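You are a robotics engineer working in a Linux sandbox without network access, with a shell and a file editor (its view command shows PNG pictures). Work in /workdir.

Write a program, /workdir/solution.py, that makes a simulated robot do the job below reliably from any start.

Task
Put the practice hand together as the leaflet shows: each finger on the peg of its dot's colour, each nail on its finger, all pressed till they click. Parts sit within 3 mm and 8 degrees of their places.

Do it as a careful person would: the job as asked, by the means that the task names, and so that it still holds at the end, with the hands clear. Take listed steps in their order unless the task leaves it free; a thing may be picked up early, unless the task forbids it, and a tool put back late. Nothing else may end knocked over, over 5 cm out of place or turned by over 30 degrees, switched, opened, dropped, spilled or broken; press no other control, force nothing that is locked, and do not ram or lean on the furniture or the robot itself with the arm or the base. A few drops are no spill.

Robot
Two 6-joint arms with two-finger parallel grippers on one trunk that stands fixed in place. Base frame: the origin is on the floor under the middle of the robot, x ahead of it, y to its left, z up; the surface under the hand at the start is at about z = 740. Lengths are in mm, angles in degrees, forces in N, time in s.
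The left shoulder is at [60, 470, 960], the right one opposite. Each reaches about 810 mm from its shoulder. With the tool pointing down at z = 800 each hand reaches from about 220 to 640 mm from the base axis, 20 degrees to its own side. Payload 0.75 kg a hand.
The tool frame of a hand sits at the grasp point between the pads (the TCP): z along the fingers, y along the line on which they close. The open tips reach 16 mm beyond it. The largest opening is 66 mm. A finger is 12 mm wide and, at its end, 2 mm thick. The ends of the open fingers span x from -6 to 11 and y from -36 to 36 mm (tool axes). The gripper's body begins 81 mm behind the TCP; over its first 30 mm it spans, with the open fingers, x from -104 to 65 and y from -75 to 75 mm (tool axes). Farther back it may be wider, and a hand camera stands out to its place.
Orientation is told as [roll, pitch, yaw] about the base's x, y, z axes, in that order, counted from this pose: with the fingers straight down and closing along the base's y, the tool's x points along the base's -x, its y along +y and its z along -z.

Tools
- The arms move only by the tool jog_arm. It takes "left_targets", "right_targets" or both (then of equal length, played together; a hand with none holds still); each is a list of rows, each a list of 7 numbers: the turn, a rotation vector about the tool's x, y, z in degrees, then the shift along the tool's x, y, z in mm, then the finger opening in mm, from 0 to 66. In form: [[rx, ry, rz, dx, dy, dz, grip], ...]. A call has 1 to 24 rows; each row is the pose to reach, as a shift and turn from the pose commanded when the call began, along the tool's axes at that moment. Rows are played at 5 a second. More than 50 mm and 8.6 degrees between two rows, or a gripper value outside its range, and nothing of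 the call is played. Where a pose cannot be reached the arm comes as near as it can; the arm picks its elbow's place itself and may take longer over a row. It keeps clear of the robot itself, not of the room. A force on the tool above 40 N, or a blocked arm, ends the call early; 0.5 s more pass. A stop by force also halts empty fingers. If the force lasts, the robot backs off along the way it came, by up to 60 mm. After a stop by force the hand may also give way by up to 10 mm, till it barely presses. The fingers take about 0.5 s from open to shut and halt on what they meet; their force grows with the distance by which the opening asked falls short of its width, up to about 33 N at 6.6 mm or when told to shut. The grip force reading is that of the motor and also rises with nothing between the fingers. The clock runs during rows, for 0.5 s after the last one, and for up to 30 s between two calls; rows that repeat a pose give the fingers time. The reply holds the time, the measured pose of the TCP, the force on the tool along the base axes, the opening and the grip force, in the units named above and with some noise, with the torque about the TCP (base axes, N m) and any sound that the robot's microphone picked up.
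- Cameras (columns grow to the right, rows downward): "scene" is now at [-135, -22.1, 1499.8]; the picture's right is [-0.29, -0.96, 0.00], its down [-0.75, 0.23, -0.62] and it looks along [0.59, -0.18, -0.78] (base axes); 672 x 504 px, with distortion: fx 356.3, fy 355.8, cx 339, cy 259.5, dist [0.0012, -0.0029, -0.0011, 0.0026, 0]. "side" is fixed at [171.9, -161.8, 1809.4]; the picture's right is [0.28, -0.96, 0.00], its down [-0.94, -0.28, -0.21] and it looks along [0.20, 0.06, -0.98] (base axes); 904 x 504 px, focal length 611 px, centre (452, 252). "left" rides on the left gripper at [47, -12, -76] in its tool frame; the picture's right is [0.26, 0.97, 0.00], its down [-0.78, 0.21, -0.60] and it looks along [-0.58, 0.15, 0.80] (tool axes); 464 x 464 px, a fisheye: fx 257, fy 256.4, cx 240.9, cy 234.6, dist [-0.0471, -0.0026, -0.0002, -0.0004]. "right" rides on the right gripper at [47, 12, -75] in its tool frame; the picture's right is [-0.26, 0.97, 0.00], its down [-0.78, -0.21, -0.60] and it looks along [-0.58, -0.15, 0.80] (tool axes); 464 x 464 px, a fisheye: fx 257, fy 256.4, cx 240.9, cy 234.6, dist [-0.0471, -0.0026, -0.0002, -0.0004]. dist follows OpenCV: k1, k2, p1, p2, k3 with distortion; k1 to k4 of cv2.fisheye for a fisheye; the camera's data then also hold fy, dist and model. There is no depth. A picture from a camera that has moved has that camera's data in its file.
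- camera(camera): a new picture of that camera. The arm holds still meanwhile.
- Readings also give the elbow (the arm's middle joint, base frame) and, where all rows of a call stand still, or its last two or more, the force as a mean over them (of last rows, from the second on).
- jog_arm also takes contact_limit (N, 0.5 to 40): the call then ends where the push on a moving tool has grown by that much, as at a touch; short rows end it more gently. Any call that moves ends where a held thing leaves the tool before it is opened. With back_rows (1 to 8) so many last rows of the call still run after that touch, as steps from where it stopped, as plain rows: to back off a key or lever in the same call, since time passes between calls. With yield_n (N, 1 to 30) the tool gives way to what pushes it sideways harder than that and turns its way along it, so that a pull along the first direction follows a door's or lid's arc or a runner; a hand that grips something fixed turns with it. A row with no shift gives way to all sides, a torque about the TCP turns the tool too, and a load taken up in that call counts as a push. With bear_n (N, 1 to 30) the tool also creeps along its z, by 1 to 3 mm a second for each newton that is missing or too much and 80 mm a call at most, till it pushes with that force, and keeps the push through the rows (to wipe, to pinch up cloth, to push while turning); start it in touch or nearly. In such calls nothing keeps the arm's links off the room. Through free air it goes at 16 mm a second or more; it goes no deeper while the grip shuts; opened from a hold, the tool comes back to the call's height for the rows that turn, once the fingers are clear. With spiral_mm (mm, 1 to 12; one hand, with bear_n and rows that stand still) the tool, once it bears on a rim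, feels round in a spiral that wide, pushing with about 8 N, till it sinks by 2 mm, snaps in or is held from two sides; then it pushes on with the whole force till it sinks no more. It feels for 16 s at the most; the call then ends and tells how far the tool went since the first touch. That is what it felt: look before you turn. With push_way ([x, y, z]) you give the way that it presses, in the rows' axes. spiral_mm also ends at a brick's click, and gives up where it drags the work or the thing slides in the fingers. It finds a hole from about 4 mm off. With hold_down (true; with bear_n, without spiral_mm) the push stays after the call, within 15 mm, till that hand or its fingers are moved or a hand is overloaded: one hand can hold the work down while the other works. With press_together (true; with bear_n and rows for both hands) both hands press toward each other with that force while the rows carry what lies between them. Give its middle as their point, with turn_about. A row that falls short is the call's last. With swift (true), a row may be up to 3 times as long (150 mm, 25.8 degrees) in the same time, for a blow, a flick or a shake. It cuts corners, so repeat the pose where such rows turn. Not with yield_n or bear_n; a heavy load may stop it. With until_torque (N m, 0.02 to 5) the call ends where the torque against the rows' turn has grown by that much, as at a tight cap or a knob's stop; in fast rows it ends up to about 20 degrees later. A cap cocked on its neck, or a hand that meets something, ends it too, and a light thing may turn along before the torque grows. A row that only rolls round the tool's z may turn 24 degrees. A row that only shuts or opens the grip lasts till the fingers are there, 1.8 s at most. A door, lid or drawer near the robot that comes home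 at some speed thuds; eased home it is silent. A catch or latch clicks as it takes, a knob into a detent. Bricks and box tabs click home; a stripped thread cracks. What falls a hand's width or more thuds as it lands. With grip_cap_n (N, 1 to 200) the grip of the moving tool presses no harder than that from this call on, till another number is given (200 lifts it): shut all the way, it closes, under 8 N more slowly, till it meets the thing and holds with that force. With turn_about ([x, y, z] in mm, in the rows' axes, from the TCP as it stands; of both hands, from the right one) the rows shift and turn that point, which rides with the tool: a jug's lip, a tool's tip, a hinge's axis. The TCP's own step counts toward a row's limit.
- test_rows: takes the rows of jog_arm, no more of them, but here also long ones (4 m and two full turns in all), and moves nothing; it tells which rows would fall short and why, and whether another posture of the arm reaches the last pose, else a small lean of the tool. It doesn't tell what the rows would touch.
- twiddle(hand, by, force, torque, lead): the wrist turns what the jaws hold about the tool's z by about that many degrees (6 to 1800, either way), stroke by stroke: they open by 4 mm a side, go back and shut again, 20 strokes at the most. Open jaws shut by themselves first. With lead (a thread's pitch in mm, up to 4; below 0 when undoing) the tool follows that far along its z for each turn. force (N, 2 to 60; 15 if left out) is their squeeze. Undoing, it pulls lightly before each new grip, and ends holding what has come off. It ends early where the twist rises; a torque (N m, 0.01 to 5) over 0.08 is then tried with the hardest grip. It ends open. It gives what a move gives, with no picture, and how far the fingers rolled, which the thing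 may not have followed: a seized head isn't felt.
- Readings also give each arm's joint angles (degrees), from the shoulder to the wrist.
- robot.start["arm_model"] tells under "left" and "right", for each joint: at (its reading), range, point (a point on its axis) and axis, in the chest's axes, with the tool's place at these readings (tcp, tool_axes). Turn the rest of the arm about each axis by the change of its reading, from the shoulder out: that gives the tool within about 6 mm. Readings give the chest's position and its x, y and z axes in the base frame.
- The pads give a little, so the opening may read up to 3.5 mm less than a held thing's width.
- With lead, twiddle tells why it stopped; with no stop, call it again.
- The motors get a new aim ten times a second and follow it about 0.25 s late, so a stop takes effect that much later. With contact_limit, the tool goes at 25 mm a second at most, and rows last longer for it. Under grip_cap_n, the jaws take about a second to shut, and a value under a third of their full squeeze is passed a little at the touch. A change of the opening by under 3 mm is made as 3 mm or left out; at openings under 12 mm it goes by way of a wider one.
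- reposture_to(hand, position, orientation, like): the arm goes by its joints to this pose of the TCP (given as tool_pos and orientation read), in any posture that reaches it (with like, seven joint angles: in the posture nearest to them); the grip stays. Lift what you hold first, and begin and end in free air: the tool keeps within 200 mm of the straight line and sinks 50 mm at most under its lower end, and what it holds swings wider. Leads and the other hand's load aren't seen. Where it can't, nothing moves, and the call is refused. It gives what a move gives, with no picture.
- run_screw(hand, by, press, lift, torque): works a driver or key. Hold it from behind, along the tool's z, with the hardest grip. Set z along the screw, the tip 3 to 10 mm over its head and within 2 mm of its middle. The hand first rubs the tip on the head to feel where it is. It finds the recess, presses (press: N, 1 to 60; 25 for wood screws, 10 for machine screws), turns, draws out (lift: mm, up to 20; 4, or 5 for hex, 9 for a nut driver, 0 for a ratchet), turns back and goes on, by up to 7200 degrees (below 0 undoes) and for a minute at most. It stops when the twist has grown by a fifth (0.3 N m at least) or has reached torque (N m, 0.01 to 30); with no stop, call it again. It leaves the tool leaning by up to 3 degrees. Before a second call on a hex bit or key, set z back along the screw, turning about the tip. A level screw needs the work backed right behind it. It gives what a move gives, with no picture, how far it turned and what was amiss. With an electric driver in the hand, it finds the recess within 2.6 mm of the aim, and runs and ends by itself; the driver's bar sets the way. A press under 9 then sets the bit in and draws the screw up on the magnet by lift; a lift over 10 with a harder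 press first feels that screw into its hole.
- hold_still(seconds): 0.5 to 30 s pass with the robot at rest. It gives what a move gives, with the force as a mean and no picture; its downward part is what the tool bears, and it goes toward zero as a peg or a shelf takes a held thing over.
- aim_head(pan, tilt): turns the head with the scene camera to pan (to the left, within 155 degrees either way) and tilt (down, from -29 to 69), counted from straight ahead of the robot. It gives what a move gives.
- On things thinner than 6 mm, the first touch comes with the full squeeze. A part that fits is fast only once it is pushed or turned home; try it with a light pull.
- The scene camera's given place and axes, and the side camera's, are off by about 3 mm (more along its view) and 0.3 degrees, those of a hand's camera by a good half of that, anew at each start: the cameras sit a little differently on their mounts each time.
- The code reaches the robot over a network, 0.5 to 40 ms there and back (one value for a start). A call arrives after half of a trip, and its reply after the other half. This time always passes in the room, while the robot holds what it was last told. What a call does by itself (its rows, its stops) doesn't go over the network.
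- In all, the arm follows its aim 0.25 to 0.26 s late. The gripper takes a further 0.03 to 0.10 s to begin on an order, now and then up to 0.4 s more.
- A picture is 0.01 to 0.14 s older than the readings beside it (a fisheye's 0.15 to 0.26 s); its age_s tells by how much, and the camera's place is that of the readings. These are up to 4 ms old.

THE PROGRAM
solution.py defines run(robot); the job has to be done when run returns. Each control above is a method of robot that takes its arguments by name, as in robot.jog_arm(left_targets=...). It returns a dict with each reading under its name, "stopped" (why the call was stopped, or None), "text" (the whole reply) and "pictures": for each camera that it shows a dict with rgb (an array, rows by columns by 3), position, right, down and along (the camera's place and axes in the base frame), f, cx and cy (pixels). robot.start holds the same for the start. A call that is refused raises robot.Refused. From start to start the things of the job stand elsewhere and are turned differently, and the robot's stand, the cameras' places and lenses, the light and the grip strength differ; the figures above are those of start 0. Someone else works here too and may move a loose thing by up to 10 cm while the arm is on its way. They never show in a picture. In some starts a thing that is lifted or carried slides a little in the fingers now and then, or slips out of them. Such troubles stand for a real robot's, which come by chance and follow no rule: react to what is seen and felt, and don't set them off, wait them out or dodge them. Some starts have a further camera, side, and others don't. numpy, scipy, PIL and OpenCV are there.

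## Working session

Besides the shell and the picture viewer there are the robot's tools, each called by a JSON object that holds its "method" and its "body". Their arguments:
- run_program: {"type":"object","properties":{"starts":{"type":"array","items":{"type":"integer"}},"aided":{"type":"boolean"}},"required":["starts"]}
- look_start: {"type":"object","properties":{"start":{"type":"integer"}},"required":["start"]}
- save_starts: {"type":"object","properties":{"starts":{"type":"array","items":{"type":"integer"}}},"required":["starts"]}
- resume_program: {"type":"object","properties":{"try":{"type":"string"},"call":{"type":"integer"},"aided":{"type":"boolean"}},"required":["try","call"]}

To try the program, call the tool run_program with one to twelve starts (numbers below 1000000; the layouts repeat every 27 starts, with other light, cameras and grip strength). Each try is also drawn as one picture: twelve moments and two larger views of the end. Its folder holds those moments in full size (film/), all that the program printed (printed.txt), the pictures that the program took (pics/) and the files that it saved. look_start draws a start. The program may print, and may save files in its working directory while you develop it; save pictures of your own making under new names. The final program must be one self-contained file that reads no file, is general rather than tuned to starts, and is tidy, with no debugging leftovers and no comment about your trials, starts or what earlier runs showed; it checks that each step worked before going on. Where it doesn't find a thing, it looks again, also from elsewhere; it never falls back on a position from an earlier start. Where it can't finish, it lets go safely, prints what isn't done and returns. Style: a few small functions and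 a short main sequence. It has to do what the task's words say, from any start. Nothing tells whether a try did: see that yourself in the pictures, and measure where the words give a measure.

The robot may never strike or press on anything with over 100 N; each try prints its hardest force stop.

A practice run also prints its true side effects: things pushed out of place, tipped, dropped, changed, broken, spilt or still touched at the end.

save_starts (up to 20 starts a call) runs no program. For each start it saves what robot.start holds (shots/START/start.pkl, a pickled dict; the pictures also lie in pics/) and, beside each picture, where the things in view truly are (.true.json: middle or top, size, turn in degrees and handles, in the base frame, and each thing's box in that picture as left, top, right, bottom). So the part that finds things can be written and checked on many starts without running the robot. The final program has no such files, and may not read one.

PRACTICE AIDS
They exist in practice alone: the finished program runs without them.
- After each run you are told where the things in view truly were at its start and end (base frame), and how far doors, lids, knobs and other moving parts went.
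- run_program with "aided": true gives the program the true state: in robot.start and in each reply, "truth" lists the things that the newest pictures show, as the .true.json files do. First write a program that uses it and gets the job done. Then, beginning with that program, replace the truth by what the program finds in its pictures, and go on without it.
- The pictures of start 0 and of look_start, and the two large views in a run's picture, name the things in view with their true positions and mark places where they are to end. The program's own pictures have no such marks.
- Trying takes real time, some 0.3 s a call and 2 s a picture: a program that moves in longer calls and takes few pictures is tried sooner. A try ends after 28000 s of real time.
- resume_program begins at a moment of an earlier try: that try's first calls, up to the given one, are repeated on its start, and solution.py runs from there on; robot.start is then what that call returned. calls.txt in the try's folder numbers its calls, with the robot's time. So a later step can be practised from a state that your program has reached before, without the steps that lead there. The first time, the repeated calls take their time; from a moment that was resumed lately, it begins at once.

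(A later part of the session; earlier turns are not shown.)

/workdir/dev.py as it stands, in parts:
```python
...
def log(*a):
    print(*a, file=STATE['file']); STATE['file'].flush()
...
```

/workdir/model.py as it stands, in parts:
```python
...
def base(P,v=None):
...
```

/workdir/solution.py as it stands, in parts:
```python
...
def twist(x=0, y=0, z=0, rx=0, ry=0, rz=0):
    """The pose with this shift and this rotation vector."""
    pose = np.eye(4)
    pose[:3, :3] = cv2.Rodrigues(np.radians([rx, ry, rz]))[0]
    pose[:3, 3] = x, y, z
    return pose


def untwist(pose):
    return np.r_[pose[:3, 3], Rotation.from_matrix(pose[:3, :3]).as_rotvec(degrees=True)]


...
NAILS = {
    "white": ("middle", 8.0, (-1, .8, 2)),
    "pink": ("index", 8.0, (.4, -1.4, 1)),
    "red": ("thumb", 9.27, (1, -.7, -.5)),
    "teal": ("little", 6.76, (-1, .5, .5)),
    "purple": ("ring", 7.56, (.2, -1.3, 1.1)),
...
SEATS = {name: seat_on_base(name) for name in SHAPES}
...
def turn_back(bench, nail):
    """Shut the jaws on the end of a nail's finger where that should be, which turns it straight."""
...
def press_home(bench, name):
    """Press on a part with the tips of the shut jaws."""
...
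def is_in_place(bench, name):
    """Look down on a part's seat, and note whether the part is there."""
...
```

```bash
cd /workdir && cat x10.py && cat build.sh && diff old/v11/h_job.py h_job.py; cat h_job.py
```

```text
_put_on = put_on
def put_on(bench, name, regrip):
    _put_on(bench, name, regrip)
    if name in NAILS and not bench.attempt and is_in_place(bench, name):
        due, true = bench.link.clicks, SEATS[name]
        side = 3.5 * (-1) ** (bench.random.integers(2) + int(bench.base[1, 3] // 50))
        log('RESULT skewing', name, side)
        SEATS[name] = true @ twist(y=side)
        try: turn_back(bench, name)
        finally: SEATS[name] = true
        if bench.link.clicks < due and is_in_place(bench, NAILS[name][0]): press_home(bench, NAILS[name][0])
        log('RESULT skewed')
#!/bin/bash
cat a_geo.py b_see.py c_arm.py d_find.py e_bench.py f_look.py g_take.py h_job.py "$@" > solution.py
python3 -c "import solution"
56a57,61
> def askew(bench, nail):
>     """The shift that a nail's seat needs because its finger has turned on its peg."""
>     return (bench.base @ SEATS[nail] - bench.seat(nail))[:2, 3]
> 
> 
58c63
<     """With a nail's tab in the slot, draw its finger back if that has turned on its peg."""
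---
>     """With a nail's tab in the slot, draw its finger straight."""
60,62c65,66
<         askew = (bench.base @ SEATS[nail] - bench.seat(nail))[:2, 3]
<         if norm(askew) > 1.2:
<             bench.right.move(twist(*askew) @ bench.right.pose, .3, .15, touching=True)
---
>         if norm(askew(bench, nail)) > 1.2:
>             bench.right.move(twist(*askew(bench, nail)) @ bench.right.pose, .3, .15, touching=True)
65a70,80
> def turn_back(bench, nail):
>     """Shut the jaws on the end of a nail's finger where that should be, which turns it straight."""
>     arm, tool = bench.right, SEATS[nail] @ grip_at(-1, -6)
>     arm.grip = 30
>     arm.creep(twist(z=16) @ bench.base @ tool, 1)
>     find_hand(bench, arm.look())
>     if arm.creep(bench.base @ tool, .35) < 1.5:
>         arm.open(0)
>     let_go(arm)
> 
> 
169a185,187
>             if name in NAILS and attempt < 6 and norm(askew(bench, name)) > 1.8:
>                 turn_back(bench, name)
>                 raise Trouble("its finger sat askew")
# ----------------------------------------------------------- fitting the parts

def sight(bench, name, span=0):
    """Look at the held part and at its seat: the part's shift and turn from there."""
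    arm = bench.right
    view = arm.look()
    doubt = (3, .7, 1.5, 1.5, 3, 1) if name in FINGERS else (3, 1, .6, 1, 3, 1)
    pose, share = view.fit(SHAPES[name], arm.pose @ arm.hold, doubt, (10, 6, 4, 3, 2, 2))
    if share < .55:
        raise Trouble("it is not where it was in the jaws")
    arm.hold = inv(arm.pose) @ pose
    view.hiding += moved(SHAPES[name], pose, 3)
    find_hand(bench, view, span)
    if name in NAILS:
        find_play(bench, view, NAILS[name][0])
    return untwist(inv(bench.seat(name)) @ pose)


def lower_into_place(bench, name):
    """Bring the held part over its seat by sight, then lower it till its peg or tab is well in.

    Feeling for a slot can turn the finger, so a nail is first tried a few times without that.
    """
    arm = bench.right
    hover, steps, inside = (6.5, (4.5, 2.5, 1), 2.6) if name in FINGERS else (9.5, (6, 3.5, 1), 4.2)

    def tool(height):
        return twist(z=height) @ bench.seat(name) @ inv(arm.hold)

    def gap():
        return arm.pose[2, 3] - tool(0)[2, 3]

    bench.travel(arm, arm.drawn_in(tool(42)))
    sight(bench, name, 14)
    arm.move(arm.drawn_in(tool(24)), last=.3)
    sight(bench, name)
    arm.creep(tool(hover + 4), 1)
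    sight(bench, name)
    for tries in range(15):
        arm.creep(tool(hover), .4)
        miss = sight(bench, name)
        if norm(miss[:2]) < 1 and abs(miss[5]) < 1:
            for height in steps:
                if gap() < height + 4.5:
                    arm.move(tool(height), .3, .15, touching=True)
            if gap() > inside and name in FINGERS:
                arm.press([6])
            elif gap() > inside and tries > 2:
                arm.feel()
            miss = sight(bench, name)
            if miss[2] < inside and norm(miss[:2]) < 2.5:
                return
            arm.rise(hover + 1 - miss[2])
    raise Trouble("it does not go into its seat")


def askew(bench, nail):
    """The shift that a nail's seat needs because its finger has turned on its peg."""
    return (bench.base @ SEATS[nail] - bench.seat(nail))[:2, 3]


def straighten(bench, nail):
    """With a nail's tab in the slot, draw its finger straight."""
    for _ in range(3):
        if norm(askew(bench, nail)) > 1.2:
            bench.right.move(twist(*askew(bench, nail)) @ bench.right.pose, .3, .15, touching=True)
            sight(bench, nail)


def turn_back(bench, nail):
    """Shut the jaws on the end of a nail's finger where that should be, which turns it straight."""
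    arm, tool = bench.right, SEATS[nail] @ grip_at(-1, -6)
    arm.grip = 30
    arm.creep(twist(z=16) @ bench.base @ tool, 1)
    find_hand(bench, arm.look())
    if arm.creep(bench.base @ tool, .35) < 1.5:
        arm.open(0)
    let_go(arm)


def let_go(arm):
    arm.hold = None
    arm.open(arm.width + 8)
    arm.move(twist(z=20) @ arm.pose, .6, .3)


def press_home(bench, name):
    """Press on a part with the tips of the shut jaws."""
    arm, due = bench.right, bench.link.clicks + 1
    tool = bench.seat(name) @ (grip_at(-ROOT_TO_PEG, 17.5) if name in FINGERS else grip_at(-1, 4))
    arm.open(0)
    if arm.width > 3:
        raise Trouble("the jaws do not shut")
    arm.creep(twist(z=4) @ tool, .8)
    arm.move(tool, .3, .15, touching=True)
    arm.press((8, 14, 20, 26, 32, 38, 52), due)
    arm.rise(8)


def is_in_place(bench, name):
    """Look down on a part's seat, and note whether the part is there."""
    arm = bench.use(bench.right)
    arm.grip = 50
    over = arm.drawn_in(bench.seat(name) @ grip_at(-25, 40))
    if norm(over[:2, 3] - arm.pose[:2, 3]) > 45:
        bench.travel(arm, over)
    else:
        arm.move(over)
    view = arm.look()
    jaws = view.hiding
    view.hiding = jaws + moved(SHAPES[name], bench.seat(name), 3)
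    find_hand(bench, view, 6)
    if name in NAILS:
        find_play(bench, view, NAILS[name][0])
    view.hiding = jaws + [piece for nail in bench.mounted if nail in NAILS and nail != name
                          for piece in moved(SHAPES[nail], bench.seat(nail), 3)]
    pose, share = view.fit(SHAPES[name], bench.seat(name), (2, 2, 1, 1, 1, 3))
    miss = untwist(inv(bench.seat(name)) @ pose)
    colour, point = (FINGERS[name][4], DOT) if name in FINGERS else (name, NAIL_TOP)
    close = norm(miss[:3] * (1, 1, .7)) < 2.8 and norm(miss[3:]) < 7
    if not (share > .55 and close and view.shows(colour, place(pose, point))):
        bench.mounted.pop(name, None)
        return False
    bench.mounted[name] = inv(bench.base) @ bench.seat(name)
    if name in FINGERS:
        find_play(bench, view, name)
    return True


def click_home(bench, name, due):
    """Press till the clicks that are due have been heard: this part first, then any that may have come loose."""
    under = [NAILS[name][0]] if name in NAILS else []
    for part in [name, *under, *(other for other in bench.mounted if other not in (name, *under))]:
        if bench.link.clicks < due and is_in_place(bench, part):
            press_home(bench, part)
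    return bench.link.clicks >= due


# ----------------------------------------------------------------- the job

def back_off(bench):
    """Lift any hand that is low down straight up."""
    for arm in (bench.right, bench.left):
        if arm.pose[2, 3] < CRUISE:
            arm.relax()
            arm.play([arm.joints_for(arm.drawn_in(twist(z=30) @ arm.pose)) + arm.lead(arm.q)])


def is_well_held(arm, name):
    """Whether the jaws hold a part about as it has to be held for fitting."""
    if arm.hold is None:
        return False
    off = untwist(arm.hold @ FITTING[name].shut)
    return norm(off[:3] / ((8, 8, 5) if name in FINGERS else (5, 5, 3))) < 1 and norm(off[3:]) < 10


def put_on(bench, name, regrip):
    """Fetch a part unless it is in the jaws already, set it on its seat and press it."""
    if regrip or not is_well_held(bench.right, name):
        empty_hands(bench, name)
        fetch(bench, name)
    bench.last_seen[name] = middle_of(name, bench.seat(name))
    lower_into_place(bench, name)
    if name in NAILS:
        straighten(bench, name)
    let_go(bench.right)
    press_home(bench, name)


def assemble(bench, name):
    """Fetch a part, fit it and press it home; after any trouble look afresh and try again."""
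    due = bench.link.clicks + 1
    for attempt in range(8):
        try:
            bench.attempt = attempt
            if attempt:
                back_off(bench)
            if attempt or name in FINGERS:
                bench.survey()
            may_be_there = (attempt or name in bench.mounted) and bench.right.hold is None and bench.left.hold is None
            if not (may_be_there and is_in_place(bench, name)):
                put_on(bench, name, regrip=attempt % 2 == 0)
                if not is_in_place(bench, name):
                    raise Trouble("it did not stay in its seat")
            if name in NAILS and attempt < 6 and norm(askew(bench, name)) > 1.8:
                turn_back(bench, name)
                raise Trouble("its finger sat askew")
            return click_home(bench, name, due)
        except Trouble as trouble:
            print("%s: %s" % (name, trouble))
            if isinstance(trouble, Slip):
                bench.last_seen[name] = trouble.where
    return False


def clear_away(bench, name):
    """Lay down what is held and take both hands clear; whether that worked."""
    for _ in range(3):
        try:
            back_off(bench)
            empty_hands(bench, name)
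            bench.park(bench.right)
            bench.park(bench.left)
            return True
        except Trouble as trouble:
            print("clearing away: %s" % trouble)
    return False


def run(robot):
    """Fit the parts in the leaflet's order; any that fail get a second turn."""
    bench, undone = Bench(robot), list(SHAPES)
    for name in 2 * undone:
        if name in undone and (name in FINGERS or NAILS[name][0] in bench.mounted):
            if assemble(bench, name):
                undone.remove(name)
            elif not clear_away(bench, name):
                break
    clear_away(bench, name)
    print("not done: " + ", ".join(undone) if undone else "all ten parts are in place and have clicked")
```

```bash
cd /workdir && cat dev.py && cat ev.sh && cat lg.sh && wc -l *.py | tail -80
```

```text
import pickle, time, sys, traceback
np.set_printoptions(precision=2, suppress=True, linewidth=200)
LOG = []; STATE = dict(bench=None, calls=0, t0=time.time())
def overlay(view, items, s=2):
    im = cv2.resize(np.clip(view.image, 0, 255).astype(np.uint8)[..., ::-1], None, fx=s, fy=s, interpolation=cv2.INTER_CUBIC)
    for pixels in items:
        for u in pixels:
            cv2.circle(im, tuple(int(v) for v in ((u + .5) * s - .5) * 16), 12, (0, 255, 255), -1, cv2.LINE_AA, 4)
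    return np.ascontiguousarray(im[::-1, ::-1]) if view.fisheye else im
def log(*a):
    print(*a, file=STATE['file']); STATE['file'].flush()
def eul(p): return np.r_[p[:3, 3], Rotation.from_matrix(p[:3, :3]).as_euler('xyz', degrees=True)].round(1)
def shape_name(shape):
    return 'base' if shape[0] is BASE[0] else next((n for n, s in SHAPES.items() if s is shape), 'other')
_fit = View.fit
def fit(self, shape, guess, doubt, reaches=(6, 4, 3, 2, 2)):
    pose, share = _fit(self, shape, guess, doubt, reaches)
    who = sys._getframe(1).f_code.co_name
    if who in ('weigh', 'read_dot'): return pose, share
    note(self, who, shape, guess, pose, share)
    return pose, share
def note(self, who, shape, guess, pose, share):
    if not hasattr(self, 'number'):
        self.number = len(LOG); self.marks = []
        LOG.append(dict(tag=who, view={k: v for k, v in self.__dict__.items() if k not in ('hiding', 'marks', 'image')}, fits=[], mounted=dict(STATE['bench'].mounted) if STATE['bench'] else {}, tool=getattr(self, 'tool', None)))
        LOG[-1]['view']['image'] = np.clip(self.image.round(), 0, 255).astype(np.uint8)
    e = LOG[self.number]
    e['fits'].append((who, shape_name(shape), guess, pose, share))
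    px = self.outline(shape, pose)[1]
    if share > .3: self.marks.append(px)
    cv2.imwrite(f"ov_{self.number:03d}_{e['tag']}.jpg", overlay(self, self.marks))
    log(f'   [{self.number}] {who} {shape_name(shape)} {share:.2f} n{len(px)}', untwist(inv(guess) @ pose))
View.fit = fit
_read_dot = read_dot
def read_dot(bench, view, spot):
    name, pose = _read_dot(bench, view, spot)
    if name: note(view, 'read_dot', SHAPES[name], pose, pose, .99)
    return name, pose
_look_at = Bench.look_at
def look_at(self, spot, *a):
    v = _look_at(self, spot, *a); log('  look_at', spot, v.tool[0]); note(v, 'look', [Piece([oblong(3, 3, 0)], GREY)], twist(*spot, TABLE), twist(*spot, TABLE), .5); STATE['view'] = v; return v
Bench.look_at = look_at
_examine = examine
def examine(bench, name, fits, *a):
    log('   fits', [(round(f[0]), round(bank(f[2] @ f[1]))) for f in sorted(fits, key=first)[::-1][:4]])
    name, r = _examine(bench, name, fits, *a)
    if r is not None: note(STATE['view'], 'examine', loose_shape(name), r, r, STATE['view'].agreement(loose_shape(name), r).mean())
    return name, r
_look = Arm.look
def look(self):
    v = _look(self); v.tool = (self.name, self.pose, self.width, self.q, self.offset, self.mount); return v
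Arm.look = look
_rect = rectangle
def rectangle(*a):
    r = _rect(*a); log('   rectangle', a[1], round(r[0], 2), untwist(r[1])); return r
_move = Arm.move
def move(self, goal, *a, **k):
    q0, aim0 = self.q, self.aim
    _move(self, goal, *a, **k)
    if STATE.get('moves', True):
        log('         mv', sys._getframe(1).f_code.co_name, self.name[0], 'miss', place(self.pose, (0, 0, TIP_Z)) - place(goal, (0, 0, TIP_Z)), 'st', round(self.stretch(goal)), 'want', (self.joints_for(goal) - q0)[:3], 'short', (self.joints_for(goal) - self.q), 'trim', self.trim, 'slack', self.slack)
Arm.move = move
_call = Link.call
def call(self, control, **kw):
    r = _call(self, control, **kw)
    STATE['calls'] += 1; STATE['clock'] = r.get('clock', STATE.get('clock'))
    if r.get('truth'): STATE['truth'] = r['truth']
    f = sys._getframe(1); chain = []
    while f and len(chain) < 5: chain.append(f.f_code.co_name); f = f.f_back
    extra = [l for l in r['text'].split('\n') if not l.startswith(('left_', 'right_', 'chest', 'head ', 'clock', 'right joints', 'left joints', 'stops so')) and l.strip() and 'picture' not in l]
    if extra and control != 'camera' or 'heard' in r['text'] or 'press' in chain or 'feel' in chain:
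        n = 'left' if 'left_targets' in kw else 'right'
        log('      ', STATE['calls'], [c for c in chain if c not in ('jog', 'play', 'g')][:2], r.get(n + '_tool_pos'), 'F', r.get(n + '_force'), 'w', r.get(n + '_gripper_width'), [e[:100] for e in extra] or '')
    return r
Link.call = call
_sight = sight
def sight(*a):
    r = _sight(*a); log('      miss', r, 'hold', untwist(inv(a[0].right.hold) @ DOWN @ twist(-PAD_X, 0, -TIP_Z))); return r
_terr = Trouble.__init__
def terr(self, *a): _terr(self, *a); log('TROUBLE', *a, 'call', STATE['calls'])
Trouble.__init__ = terr
def traced(f):
    def g(*a, **k):
        names = [x for x in a if isinstance(x, str)] + [x.name for x in a if isinstance(x, Arm)]
        b = STATE['bench']
        log(f.__name__, *names, 'call', STATE['calls'], 'clock', STATE.get('clock'), 'real', round(time.time() - STATE['t0']))
        if f.__name__ == 'assemble' and not STATE.get('resumed'): checkpoint(a[1])
        r = f(*a, **k)
        if f.__name__ == 'plan_relay': log('   plan', r[0].name, 'cost %.1f' % r[1].cost, 'tool', eul(a[2] @ r[1].open @ DOWN), 'open', r[1].opening, 'release', eul(r[3] @ DOWN), 'lie', eul(r[3] @ inv(r[1].shut)))
        if f.__name__ in ('locate', 'examine'): p = r[1] if isinstance(r, tuple) else r; log('   at', p if p is None else eul(p), [(t['centre'], t['yaw'], t['tilt']) for t in STATE.get('truth', []) if a[1] in t['name']])
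        if f.__name__ == 'take_hold': log('   width', a[0].width, 'off', untwist(a[0].hold @ a[2].shut))
        if f.__name__ == 'is_in_place':
            log('   ->', r, 'clicks', b.link.clicks, 'of', len(b.mounted), 'askew', untwist(inv(SEATS[a[1]]) @ b.mounted.get(a[1], SEATS[a[1]]))[[1, 5]], [(t['name'], t['centre'], t['yaw'], t['tilt']) for t in STATE.get('truth', []) if a[1] in t['name'] or 'base' in t['name']])
        return r
    g.__name__ = f.__name__
    return g
def checkpoint(name):
    import os
    if os.path.exists(f'state_{name}.pkl'): name += '2'
    b = STATE['bench']
    d = {k: v for k, v in b.__dict__.items() if k not in ('link', 'right', 'left')} | dict(overview=None)
    arms = {n: {k: v for k, v in getattr(b, n).__dict__.items() if k not in ('link', 'reply')} for n in ('right', 'left')}
    pickle.dump((d, arms, STATE['calls'], b.link.clicks), open(f'state_{name}.pkl', 'wb'))
def revive(robot, path):
    d, arms, STATE['calls'], clicks = pickle.load(open(path, 'rb'))
    b = Bench.__new__(Bench); b.__dict__.update(d); b.link = Link(robot); b.link.clicks = clicks
    for n, s in arms.items():
        A = Arm.__new__(Arm); A.__dict__.update(s); A.link = b.link; A.reply = robot.start; setattr(b, n, A)
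        if 'lead' in s: del A.lead; A.trim, A.slack = np.zeros(6), np.array([.13, .1, .03, .13, .2, .13]); A.hold = None; A.read(robot.start); A.relax()
    if not hasattr(b, 'random'): b.random, b.attempt, b.overview, b.last_seen, b.loose = np.random.default_rng(0), 0, None, {}, []
    STATE['bench'] = b
    return b
for _n in 'locate examine take_hold pick_up plan_relay fetch take_from_holder lower_into_place let_go press_home is_in_place assemble put_down clear_away straighten turn_back'.split():
    if _n in globals(): globals()[_n] = traced(globals()[_n])
Bench.calibrate = traced(Bench.calibrate)
_init = Bench.__init__
def init(self, robot):
    _init(self, robot); STATE['bench'] = self
Bench.__init__ = init
_run = run
def run(robot):
    STATE['file'] = open('log.txt', 'w')
    try:
        (main if 'main' in globals() else _run)(robot)
    except BaseException:
        log(traceback.format_exc()); raise
    finally:
        pickle.dump(LOG, open('log.pkl', 'wb'))
#!/bin/bash
for d in "$@"; do echo == $d; grep -E "^DROP|^RESULT|TROUBLE|   plan |   at |   width|Traceback|Error|-> |force" $d/log.txt | uniq | python3 -c "
import sys,re
for l in sys.stdin:
    l=l.rstrip(); n=[float(x) for x in re.findall(r'-?\d+\.?\d*(?:e[-+]\d+)?',l)]
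    if l.startswith('   at [') : print('  at %.0f,%.0f,%.0f bank %.0f pitch %.0f yaw %.0f'%tuple(n[:6]), '| true tilt %.0f'%n[-1] if len(n)>6 else '', end='')
    elif l.startswith('   plan'): print(' | %s c%.1f tool %.0f,%.0f open %.0f rel %.0f,%.0f lie %.0f,%.0f z%.1f bank %.0f'%(l.split()[1][0],n[0],n[4],n[5],n[7],n[11],n[12],n[14],n[15],n[16],n[17]), end='')
    elif l.startswith('   width'): print(' | w %.1f'%n[0])
    else: print(l[:130])
"; done
#!/bin/bash
# usage: lg.sh rundir from-part [to-part]
awk -v a="assemble $2 " -v b="assemble ${3:-zzz} " 'index($0,a)==1{p=1} index($0,b)==1{p=0} p' $1/log.txt | cut -c1-${W:-150}
    27 shots.py
     8 sl.py
  1690 solution.py
     8 st.py
    19 t1.py
    46 t10.py
    28 t2.py
    14 t3.py
    23 t4.py
    18 t5.py
    24 t6.py
    33 t7.py
    10 t8.py
    35 t9.py
    61 v1.py
    37 v10.py
    18 v11.py
    18 v12.py
     8 v13.py
    42 v14.py
    24 v15.py
    25 v16.py
    20 v17.py
    29 v18.py
    16 v19.py
    14 v2.py
    10 v20.py
     5 v21.py
    26 v22.py
    10 v23.py
    12 v24.py
    22 v25.py
    45 v26.py
    18 v27.py
    27 v28.py
    20 v29.py
    42 v3.py
    15 v30.py
    15 v31.py
    11 v32.py
    10 v4.py
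    50 v40.py
    15 v41.py
    12 v42.py
    24 v43.py
    13 v44.py
    24 v45.py
    33 v5.py
    24 v6.py
    30 v7.py
    15 v8.py
    27 v9.py
     9 vis.py
    79 x1.py
    14 x10.py
    56 x2.py
    14 x3.py
    39 x4.py
     9 x5.py
    13 x6.py
    60 x7.py
    11 x8.py
    41 x9.py
    15 y1.py
     8 y2.py
    22 y3.py
     5 y4.py
    19 z1.py
    41 z10.py
    31 z11.py
     5 z2.py
    15 z3.py
    34 z4.py
    33 z5.py
    10 z6.py
    36 z7.py
    37 z8.py
    16 z9.py
     7 zoom.py
  6365 total
```

```bash
cd /workdir && cat > x10.py <<'EOF'


_put_on = put_on
def put_on(bench, name, regrip):
    _put_on(bench, name, regrip)
    if name in NAILS and not bench.attempt and is_in_place(bench, name):
        due, true = bench.link.clicks, SEATS[name]
        side = 3.5 if (list(NAILS).index(name) + int(abs(bench.base[1, 3]) // 7)) % 2 else -3.5
        log('RESULT skewing', name, side)
        SEATS[name] = true @ twist(y=side)
        try: turn_back(bench, name)
        finally: SEATS[name] = true
        if bench.link.clicks < due and is_in_place(bench, NAILS[name][0]): press_home(bench, NAILS[name][0])
        log('RESULT skewed')
EOF
./build.sh dev.py x10.py && python3 - <<'EOF'
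import solution as s, numpy as np
for name in s.NAILS:
    print(name, (list(s.NAILS).index(name) + int(abs(np.float64(-33.)) // 7)) % 2, s.untwist(s.SEATS[name] @ s.twist(y=3.5)))
EOF
```

```text
white 0 [-97.83  10.3   12.67   0.     0.    -3.8 ]
pink 1 [-76.26  50.08  12.67   0.     0.   -20.2 ]
red 0 [  7.07 100.42  12.67   0.     0.   -58.4 ]
teal 1 [-61.87 -65.94  12.67   0.     0.    28.1 ]
purple 0 [-88.88 -32.46  12.67   0.     0.    11.9 ]
```

{"method": "run_program", "body": {"starts": [2079,2072,2074,2053]}}

```text
start 2079: the program ran to its end; ended at 1183 s after 645 calls; force stops 0; side effects: none; picture: runs/058_start2079/film.png
truly, at the start (base frame, mm): practice thumb middle [382.0, 206.0, 748.0], turned -125.0 degrees; red false nail middle [409.0, -522.0, 768.0], turned -54.0 degrees; practice index finger middle [270.0, 56.0, 748.0], turned -163.0 degrees; pink false nail middle [454.0, -412.0, 768.0], turned -92.0 degrees; practice middle finger middle [381.0, 16.0, 748.0], turned -10.0 degrees; white false nail middle [423.0, -486.0, 768.0], turned -108.0 degrees; practice ring finger middle [505.0, 28.0, 748.0], turned 61.0 degrees; purple false nail middle [393.0, -559.0, 768.0], turned -124.0 degrees; practice little finger middle [536.0, 139.0, 748.0], turned 41.0 degrees; teal false nail middle [439.0, -448.0, 768.0], turned -140.0 degrees; practice hand base middle [470.0, -200.0, 766.0], turned -90.0 degrees
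truly, at the end (base frame, mm): practice thumb middle [483.0, -122.0, 762.0], turned -89.0 degrees; red false nail middle [469.0, -100.0, 764.0], turned -89.0 degrees; practice index finger middle [417.0, -166.0, 762.0], turned -90.0 degrees; pink false nail middle [385.0, -155.0, 764.0], turned -91.0 degrees; practice middle finger middle [404.0, -199.0, 762.0], turned -89.0 degrees; white false nail middle [364.0, -196.0, 764.0], turned -91.0 degrees; practice ring finger middle [411.0, -232.0, 762.0], turned -89.0 degrees; purple false nail middle [375.0, -240.0, 764.0], turned -89.0 degrees; practice little finger middle [430.0, -260.0, 762.0], turned -89.0 degrees; teal false nail middle [404.0, -274.0, 764.0], turned -89.0 degrees; nail holder middle [428.0, -488.0, 755.0], turned -112.0 degrees
all ten parts are in place and have clicked

start 2072: the program ran to its end; ended at 1154 s after 641 calls; force stops 0; side effects: none; picture: runs/058_start2072/film.png
truly, at the start (base frame, mm): practice thumb middle [460.0, -86.0, 748.0], turned 177.0 degrees; red false nail middle [340.0, -659.0, 768.0], turned -21.0 degrees; practice index finger middle [449.0, 27.0, 748.0], turned 85.0 degrees; pink false nail middle [317.0, -542.0, 768.0], turned -59.0 degrees; practice middle finger middle [366.0, -156.0, 748.0], turned 98.0 degrees; white false nail middle [332.0, -621.0, 768.0], turned -75.0 degrees; practice ring finger middle [283.0, -78.0, 748.0], turned 69.0 degrees; purple false nail middle [347.0, -699.0, 768.0], turned -91.0 degrees; practice little finger middle [229.0, 83.0, 748.0], turned -130.0 degrees; teal false nail middle [325.0, -581.0, 768.0], turned -107.0 degrees; practice hand base middle [420.0, -350.0, 766.0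], turned -90.0 degrees
truly, at the end (base frame, mm): practice thumb middle [438.0, -269.0, 762.0], turned -91.0 degrees; red false nail middle [424.0, -247.0, 764.0], turned -92.0 degrees; practice index finger middle [371.0, -313.0, 762.0], turned -89.0 degrees; pink false nail middle [339.0, -302.0, 764.0], turned -90.0 degrees; practice middle finger middle [358.0, -345.0, 762.0], turned -90.0 degrees; white false nail middle [317.0, -342.0, 764.0], turned -90.0 degrees; practice ring finger middle [363.0, -378.0, 762.0], turned -90.0 degrees; purple false nail middle [327.0, -386.0, 764.0], turned -90.0 degrees; practice little finger middle [382.0, -407.0, 762.0], turned -90.0 degrees; teal false nail middle [356.0, -420.0, 764.0], turned -92.0 degrees; nail holder middle [338.0, -621.0, 755.0], turned -79.0 degrees
all ten parts are in place and have clicked

start 2074: the program ran to its end; ended at 1152 s after 638 calls; force stops 0; side effects: none; picture: runs/058_start2074/film.png
truly, at the start (base frame, mm): practice thumb middle [421.0, 68.0, 748.0], turned 126.0 degrees; red false nail middle [356.0, -550.0, 768.0], turned -31.0 degrees; practice index finger middle [583.0, 136.0, 748.0], turned 31.0 degrees; pink false nail middle [353.0, -432.0, 768.0], turned -69.0 degrees; practice middle finger middle [433.0, -62.0, 748.0], turned -25.0 degrees; white false nail middle [354.0, -511.0, 768.0], turned -85.0 degrees; practice ring finger middle [318.0, 204.0, 748.0], turned -164.0 degrees; purple false nail middle [356.0, -591.0, 768.0], turned -101.0 degrees; practice little finger middle [560.0, -12.0, 748.0], turned 57.0 degrees; teal false nail middle [354.0, -470.0, 768.0], turned -117.0 degrees; practice hand base middle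 [520.0, -250.0, 766.0], turned -90.0 degrees
truly, at the end (base frame, mm): practice thumb middle [537.0, -170.0, 762.0], turned -90.0 degrees; red false nail middle [523.0, -147.0, 764.0], turned -89.0 degrees; practice index finger middle [470.0, -213.0, 762.0], turned -91.0 degrees; pink false nail middle [439.0, -201.0, 764.0], turned -90.0 degrees; practice middle finger middle [457.0, -245.0, 762.0], turned -90.0 degrees; white false nail middle [417.0, -242.0, 764.0], turned -90.0 degrees; practice ring finger middle [463.0, -279.0, 762.0], turned -90.0 degrees; purple false nail middle [427.0, -286.0, 764.0], turned -92.0 degrees; practice little finger middle [482.0, -307.0, 762.0], turned -90.0 degrees; teal false nail middle [456.0, -320.0, 764.0], turned -91.0 degrees; nail holder middle [360.0, -511.0, 755.0], turned -89.0 degrees
all ten parts are in place and have clicked

start 2053: the program ran to its end; ended at 1609 s after 866 calls; force stops 0; side effects: none; picture: runs/058_start2053/film.png
truly, at the start (base frame, mm): practice thumb middle [248.0, 152.0, 748.0], turned -140.0 degrees; red false nail middle [415.0, -537.0, 768.0], turned 4.0 degrees; practice index finger middle [509.0, -42.0, 748.0], turned 111.0 degrees; pink false nail middle [346.0, -441.0, 768.0], turned -34.0 degrees; practice middle finger middle [377.0, 195.0, 748.0], turned -28.0 degrees; white false nail middle [392.0, -506.0, 768.0], turned -50.0 degrees; practice ring finger middle [527.0, 46.0, 748.0], turned 56.0 degrees; purple false nail middle [438.0, -570.0, 768.0], turned -66.0 degrees; practice little finger middle [408.0, -17.0, 748.0], turned 29.0 degrees; teal false nail middle [368.0, -472.0, 768.0], turned -82.0 degrees; practice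 hand base middle [370.0, -250.0, 766.0], turned -90.0 degrees
truly, at the end (base frame, mm): practice thumb middle [386.0, -170.0, 762.0], turned -90.0 degrees; red false nail middle [372.0, -147.0, 764.0], turned -90.0 degrees; practice index finger middle [319.0, -213.0, 762.0], turned -90.0 degrees; pink false nail middle [287.0, -202.0, 764.0], turned -91.0 degrees; practice middle finger middle [306.0, -245.0, 762.0], turned -90.0 degrees; white false nail middle [266.0, -242.0, 764.0], turned -90.0 degrees; practice ring finger middle [312.0, -278.0, 762.0], turned -90.0 degrees; purple false nail middle [276.0, -286.0, 764.0], turned -90.0 degrees; practice little finger middle [331.0, -307.0, 762.0], turned -90.0 degrees; teal false nail middle [305.0, -321.0, 764.0], turned -90.0 degrees; nail holder middle [396.0, -502.0, 755.0], turned -55.0 degrees
red: it slipped out of the jaws
red: it slipped out of the jaws
all ten parts are in place and have clicked
```

```bash
cd /workdir && for d in runs/058_start2079 runs/058_start2072 runs/058_start2074 runs/058_start2053; do echo == $d; grep -E "^RESULT|TROUBLE|-> |^turn_back|^press_home|Traceback" $d/log.txt | awk '/RESULT skewing/{p=1} p' | cut -c1-90 | head -70; done
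```

```text
== runs/058_start2079
RESULT skewing white -3.5
turn_back white call 401 clock 763.5 real 597
RESULT skewed
   -> True clicks 6 of 6 askew [ 0.35 -0.32] []
press_home pink call 443 clock 834.2 real 651
   -> True clicks 7 of 7 askew [ 0.4  -0.45] []
RESULT skewing pink 3.5
turn_back pink call 452 clock 848.6 real 661
RESULT skewed
   -> True clicks 7 of 7 askew [ 0.59 -0.66] []
press_home red call 498 clock 928.9 real 720
   -> True clicks 8 of 8 askew [-0.26  0.41] []
RESULT skewing red -3.5
turn_back red call 509 clock 945.6 real 734
RESULT skewed
   -> True clicks 8 of 8 askew [-1.19  1.84] []
press_home teal call 560 clock 1033.7 real 802
   -> True clicks 9 of 9 askew [ 0.02 -0.03] []
RESULT skewing teal 3.5
turn_back teal call 569 clock 1048.5 real 813
RESULT skewed
   -> True clicks 9 of 9 askew [-0.02  0.02] []
press_home purple call 622 clock 1140.7 real 884
   -> True clicks 10 of 10 askew [ 0.25 -0.25] []
RESULT skewing purple -3.5
turn_back purple call 631 clock 1155.2 real 895
RESULT skewed
   -> True clicks 10 of 10 askew [ 0.18 -0.19] []
== runs/058_start2072
RESULT skewing white 3.5
turn_back white call 391 clock 719.5 real 597
RESULT skewed
   -> True clicks 6 of 6 askew [-0.15  0.14] []
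press_home pink call 441 clock 805.7 real 663
   -> True clicks 7 of 7 askew [-0.6   0.68] []
RESULT skewing pink -3.5
turn_back pink call 451 clock 822.2 real 676
RESULT skewed
   -> True clicks 7 of 7 askew [-1.63  1.84] []
press_home red call 501 clock 910.7 real 748
   -> True clicks 8 of 8 askew [ 0.28 -0.44] []
RESULT skewing red 3.5
turn_back red call 512 clock 927.9 real 764
RESULT skewed
   -> True clicks 8 of 8 askew [ 0.54 -0.84] []
press_home teal call 557 clock 1005.7 real 821
   -> True clicks 9 of 9 askew [-0.57  0.81] []
RESULT skewing teal -3.5
turn_back teal call 570 clock 1027.6 real 839
RESULT skewed
   -> True clicks 9 of 9 askew [-0.46  0.65] []
press_home purple call 618 clock 1110.7 real 905
   -> True clicks 10 of 10 askew [ 0.06 -0.06] []
RESULT skewing purple 3.5
turn_back purple call 627 clock 1125.9 real 916
RESULT skewed
   -> True clicks 10 of 10 askew [ 0.09 -0.1 ] []
== runs/058_start2074
RESULT skewing white 3.5
turn_back white call 388 clock 726.3 real 586
RESULT skewed
   -> True clicks 6 of 6 askew [ 0.26 -0.23] []
press_home pink call 429 clock 796.8 real 637
   -> True clicks 7 of 7 askew [ 0.29 -0.32] []
RESULT skewing pink -3.5
turn_back pink call 437 clock 809.5 real 646
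RESULT skewed
   -> True clicks 7 of 7 askew [ 0.05 -0.06] []
press_home red call 510 clock 932.9 real 743
   -> True clicks 8 of 8 askew [-0.19  0.3 ] []
RESULT skewing red 3.5
turn_back red call 519 clock 946.4 real 756
RESULT skewed
   -> True clicks 8 of 8 askew [ 0.01 -0.02] []
press_home teal call 560 clock 1014.6 real 805
   -> True clicks 9 of 9 askew [ 0.42 -0.59] []
RESULT skewing teal -3.5
turn_back teal call 573 clock 1036.8 real 821
RESULT skewed
   -> True clicks 9 of 9 askew [ 0.42 -0.6 ] []
press_home purple call 608 clock 1096.8 real 867
   -> True clicks 10 of 10 askew [-0.12  0.12] []
RESULT skewing purple 3.5
turn_back purple call 619 clock 1114.5 real 881
RESULT skewed
   -> True clicks 10 of 10 askew [-0.15  0.15] []
== runs/058_start2053
RESULT skewing white 3.5
turn_back white call 451 clock 830.1 real 693
RESULT skewed
   -> True clicks 6 of 6 askew [ 0.43 -0.39] []
press_home pink call 515 clock 943.5 real 789
   -> True clicks 7 of 7 askew [-0.93  1.05] []
RESULT skewing pink -3.5
turn_back pink call 526 clock 961.8 real 803
RESULT skewed
   -> True clicks 7 of 7 askew [-0.9   1.02] []
TROUBLE it slipped out of the jaws call 550
   -> False clicks 7 of 7 askew [ 0. -0.] []
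TROUBLE it slipped out of the jaws call 661
   -> False clicks 7 of 7 askew [ 0. -0.] []
TROUBLE the base is not where it was call 678
TROUBLE the base is not where it was call 703
press_home red call 738 clock 1387.0 real 1097
   -> True clicks 8 of 8 askew [ 0.02 -0.03] []
press_home teal call 779 clock 1455.6 real 1152
   -> True clicks 9 of 9 askew [-0.26  0.37] []
RESULT skewing teal -3.5
turn_back teal call 789 clock 1472.2 real 1167
RESULT skewed
   -> True clicks 9 of 9 askew [-0.33  0.47] []
press_home purple call 844 clock 1567.7 real 1247
   -> True clicks 10 of 10 askew [ 0.02 -0.02] []
RESULT skewing purple 3.5
turn_back purple call 854 clock 1584.6 real 1262
RESULT skewed
   -> True clicks 10 of 10 askew [-0.01  0.01] []
```

```bash
cd /workdir && tail -3 runs/055_start2079/calls.txt | cut -c1-200; cat e_bench.py
```

```text
659 1191.7 s reposture_to
660 1192.7 s jog_arm
661 1197.2 s jog_arm
# --------------------------------------------------------------- the bench

CRUISE = TABLE + 85


class Bench:
    """The two arms, and what is known of the things on the table."""

    def __init__(self, robot):
        self.link = Link(robot)
        self.right, self.left = Arm(self.link, "right"), Arm(self.link, "left")
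        self.base = self.holder = self.leaflet = None  # their poses
        self.overview = None  # the newest picture of the whole table
        self.rack = None  # the order of the nails on the holder
        self.loose = []  # spots where fingers lie
        self.last_seen = {}  # where each part was when it was last seen, laid down or lost
        self.mounted = {}  # the pose on the base of each part that is fitted
        self.attempt, self.random = 0, np.random.default_rng(0)
        self.right.find_jaws()
        self.left.find_jaws()

    def chance(self):
        """A little noise for choices, so that one that has failed is not made again and again."""
        return self.random.uniform(0, .4 * self.attempt)

    def survey(self):
        """Find everything roughly with the head's camera, the arms out of its way."""
        self.park(self.left)
        self.park(self.right)
        for pan, tilt in ((-15, 52), (-30, 46), (0, 58), (-22, 54)):
            self.link.call("aim_head", pan=pan, tilt=tilt)
            view = self.link.picture("scene")
            flat = flatten(view, relief([]) + 9)
            skin = grown(coloured_like("ring", flat).astype(np.uint8), 4) > 0
            flat /= np.median(flat[60:240, 200:550].mean(2))
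            self.leaflet = leaflet_foot(flat.mean(2))
            flat[(self.depth_behind_leaflet(GRID) > 0) | (GRID[..., 0] < 180)] = 1
            plate = rectangle(-np.clip(flat.mean(2), .4, .9), 250, 250)[1]
            base, share = view.fit(self.hand(), plate @ twist(z=PLATE), (6, 6, .1, .1, .1, 3), (3, 2, 2))
            flat[skin | (grown(relief(moved(BASE, base)), 4) > TABLE)] = 1
            contrast, strip = rectangle(np.clip(2 * flat.max(2) - flat.min(2), .6, 1.6), 52, 210)
            if share > .6 and contrast > .19:
                self.base, self.holder, self.overview = level(base), strip @ twist(z=29), view
                self.loose = self.spots_like("ring", view)
                return
        raise Trouble("the hand's base or the nail holder is not to be seen")

    def depth_behind_leaflet(self, points):
        """How far some points lie behind the leaflet's foot; below zero in front of it."""
        if self.leaflet is None:
            return np.full(points.shape[:-1], -np.inf)
        local = (points[..., :2] - self.leaflet[:2, 3]) @ self.leaflet[:2, :2]
        return np.where(np.abs(local[..., 1]) < 300 + local[..., 0].clip(0), local[..., 0], -np.inf)

    def hand(self):
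        """The shape of the base with the parts that are on it by now."""
        return BASE + [piece for name, pose in self.mounted.items()
                       for piece in moved(SHAPES[name], pose, 1 + (name in NAILS))]

    def seat(self, name):
        """Where a part belongs; a nail's place follows its finger, which has some play on its peg."""
        if name in FINGERS:
            return self.base @ SEATS[name]
        finger = NAILS[name][0]
        return self.base @ self.mounted.get(finger, SEATS[finger]) @ seat_on_finger(name)

    def nail_holder(self, rack):
        return holder_shape([None if name in self.mounted or name in self.last_seen else name for name in rack])

    def standing(self):
        """The shapes of the hand and of the nail holder, where they stand."""
        return moved(self.hand(), level(self.base)) + moved(self.nail_holder(self.rack or NAILS), self.holder)

    def room(self, but=(np.inf, np.inf)):
        """The relief of all that is on the table, but for the finger that lies at a given point."""
        fingers = [Piece([place(spot, oblong(47, 12, 19, 8))]) for spot in self.loose if norm(spot[:2, 3] - but) > 22]
        leaflet = TABLE + np.clip(2.75 * (self.depth_behind_leaflet(GRID) + 15), 0, 290)
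        return np.maximum(relief(self.standing() + fingers), leaflet)

    def spots_like(self, name, view):
        """Where a picture shows something of a part's colour and size, the clearest first."""
        floor = cv2.medianBlur(relief(self.standing()), 5)
        heights = floor + seen_at(name)
        mask = coloured_like(name, flatten(view, heights)) & (self.depth_behind_leaflet(GRID) < 0)
        if name in FINGERS:
            mask[mask] = ~view.covers(self.standing()[1:], np.dstack([GRID, heights])[mask], 6)
        spots = oblongs(mask, *np.ptp(corners_of(SHAPES[name]), axis=0)[:2], .25 if name in FINGERS else .12)
        return [twist(z=floor[cells(spot[:2, 3])]) @ spot for spot in spots]

    def aloft(self, arm, pose):
        """A pose near this one where the hand has room to turn, whatever it holds."""
        pose = twist(z=max(0, CRUISE + 90 * (1 + pose[2, 2]) - pose[2, 3])) @ pose
        if pose[2, 3] < 900:
            pose[0, 3] = max(pose[0, 3], 262)
        depth = self.depth_behind_leaflet(pose[:3, 3])
        if depth > -80:
            pose[:3, 3] -= self.leaflet[:3, 0] * (depth + 80)
        return arm.drawn_in(pose)

    def travel(self, arm, goal):
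        """Go to a pose over the top of everything."""
        ends = [(pose, self.aloft(arm, pose)) for pose in (arm.pose, goal)]
        arm.move(goal, last=2, via=[above for pose, above in ends if norm(above - pose) > 3])

    def park(self, arm):
        spot = twist(230, arm.shoulder[1] * 1.55, 1040) @ DOWN
        if norm(arm.pose[:3, 3] - spot[:3, 3]) > 40:
            self.travel(arm, spot)

    def use(self, arm):
        """Get an arm ready for work, the other one out of its way."""
        self.park(self.left if arm is self.right else self.right)
        if not arm.calibrated:
            self.calibrate(arm)
        return arm

    def lookout(self, arm, target, height=120, swing=0, back=80):
        """A pose in reach from which the hand camera sees a point on the table."""
        spot = target[:2] - twist(rz=swing)[:2, :2] @ unit(target[:2] - arm.shoulder[:2]) * back
        spot = self.aloft(arm, twist(*spot, TABLE + height) @ DOWN)[:3, 3]
        return twist(*spot, rz=np.degrees(np.arctan2(*(target[:2] - spot[:2])[::-1]))) @ DOWN

    def look_at(self, spot, *stance):
        """A close picture of a spot, by the hand that can get there."""
        arm = self.use(self.right if norm(spot - self.right.shoulder[:2]) < 680 else self.left)
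        arm.grip = 66
        self.travel(arm, self.lookout(arm, spot, *stance))
        return arm.look()

    def calibrate(self, arm):
        """Find the errors of an arm's joint readings by looking at the base from several sides."""
        seen, prior = [], np.r_[np.zeros(6), self.base[:2, 3], heading(self.base)]

        def base_of(x):
            return twist(*x[6:8], TABLE + PLATE, rz=x[8])

        def misfit(x):
            misses = [untwist(inv(base_of(x)) @ arm.forward(q + x[:6]) @ arm.mount @ base) for q, base in seen]
            return np.r_[(x - prior) / (1, 1, 1, 4, 4, 4, 4, 4, 1), np.ravel(misses / np.repeat([.5, .15], 3))]

        x = prior
        for height, swing, lean in ((130, -25, twist()), (90, 15, twist(rz=15)), (90, -80, twist(rz=-15)),
                                    (90, -25, twist(ry=12))):
            self.travel(arm, arm.drawn_in(self.lookout(arm, self.base[:3, 3], height, swing, 65) @ lean))
            view = arm.look()
            guess = view.search(self.hand(), base_of(x), 12 if seen else 39, (-8, -4, 0, 4, 8), 3)
            found, share = view.fit(self.hand(), guess, (10, 10, 10, 4, 4, 6), (14, 10, 8, 5, 3, 2, 2))
            if share < .65:
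                raise Trouble("the base is not where it was")
            seen.append((arm.q, inv(view.pose) @ found))
            best = least_squares(misfit, x, loss="soft_l1")
            x = best.x
            arm.offset = x[:6]
        if np.abs(best.fun[9:]).max() > 8:
            raise Trouble("the views of the base do not agree")
        arm.calibrated, self.base = True, base_of(x)
```

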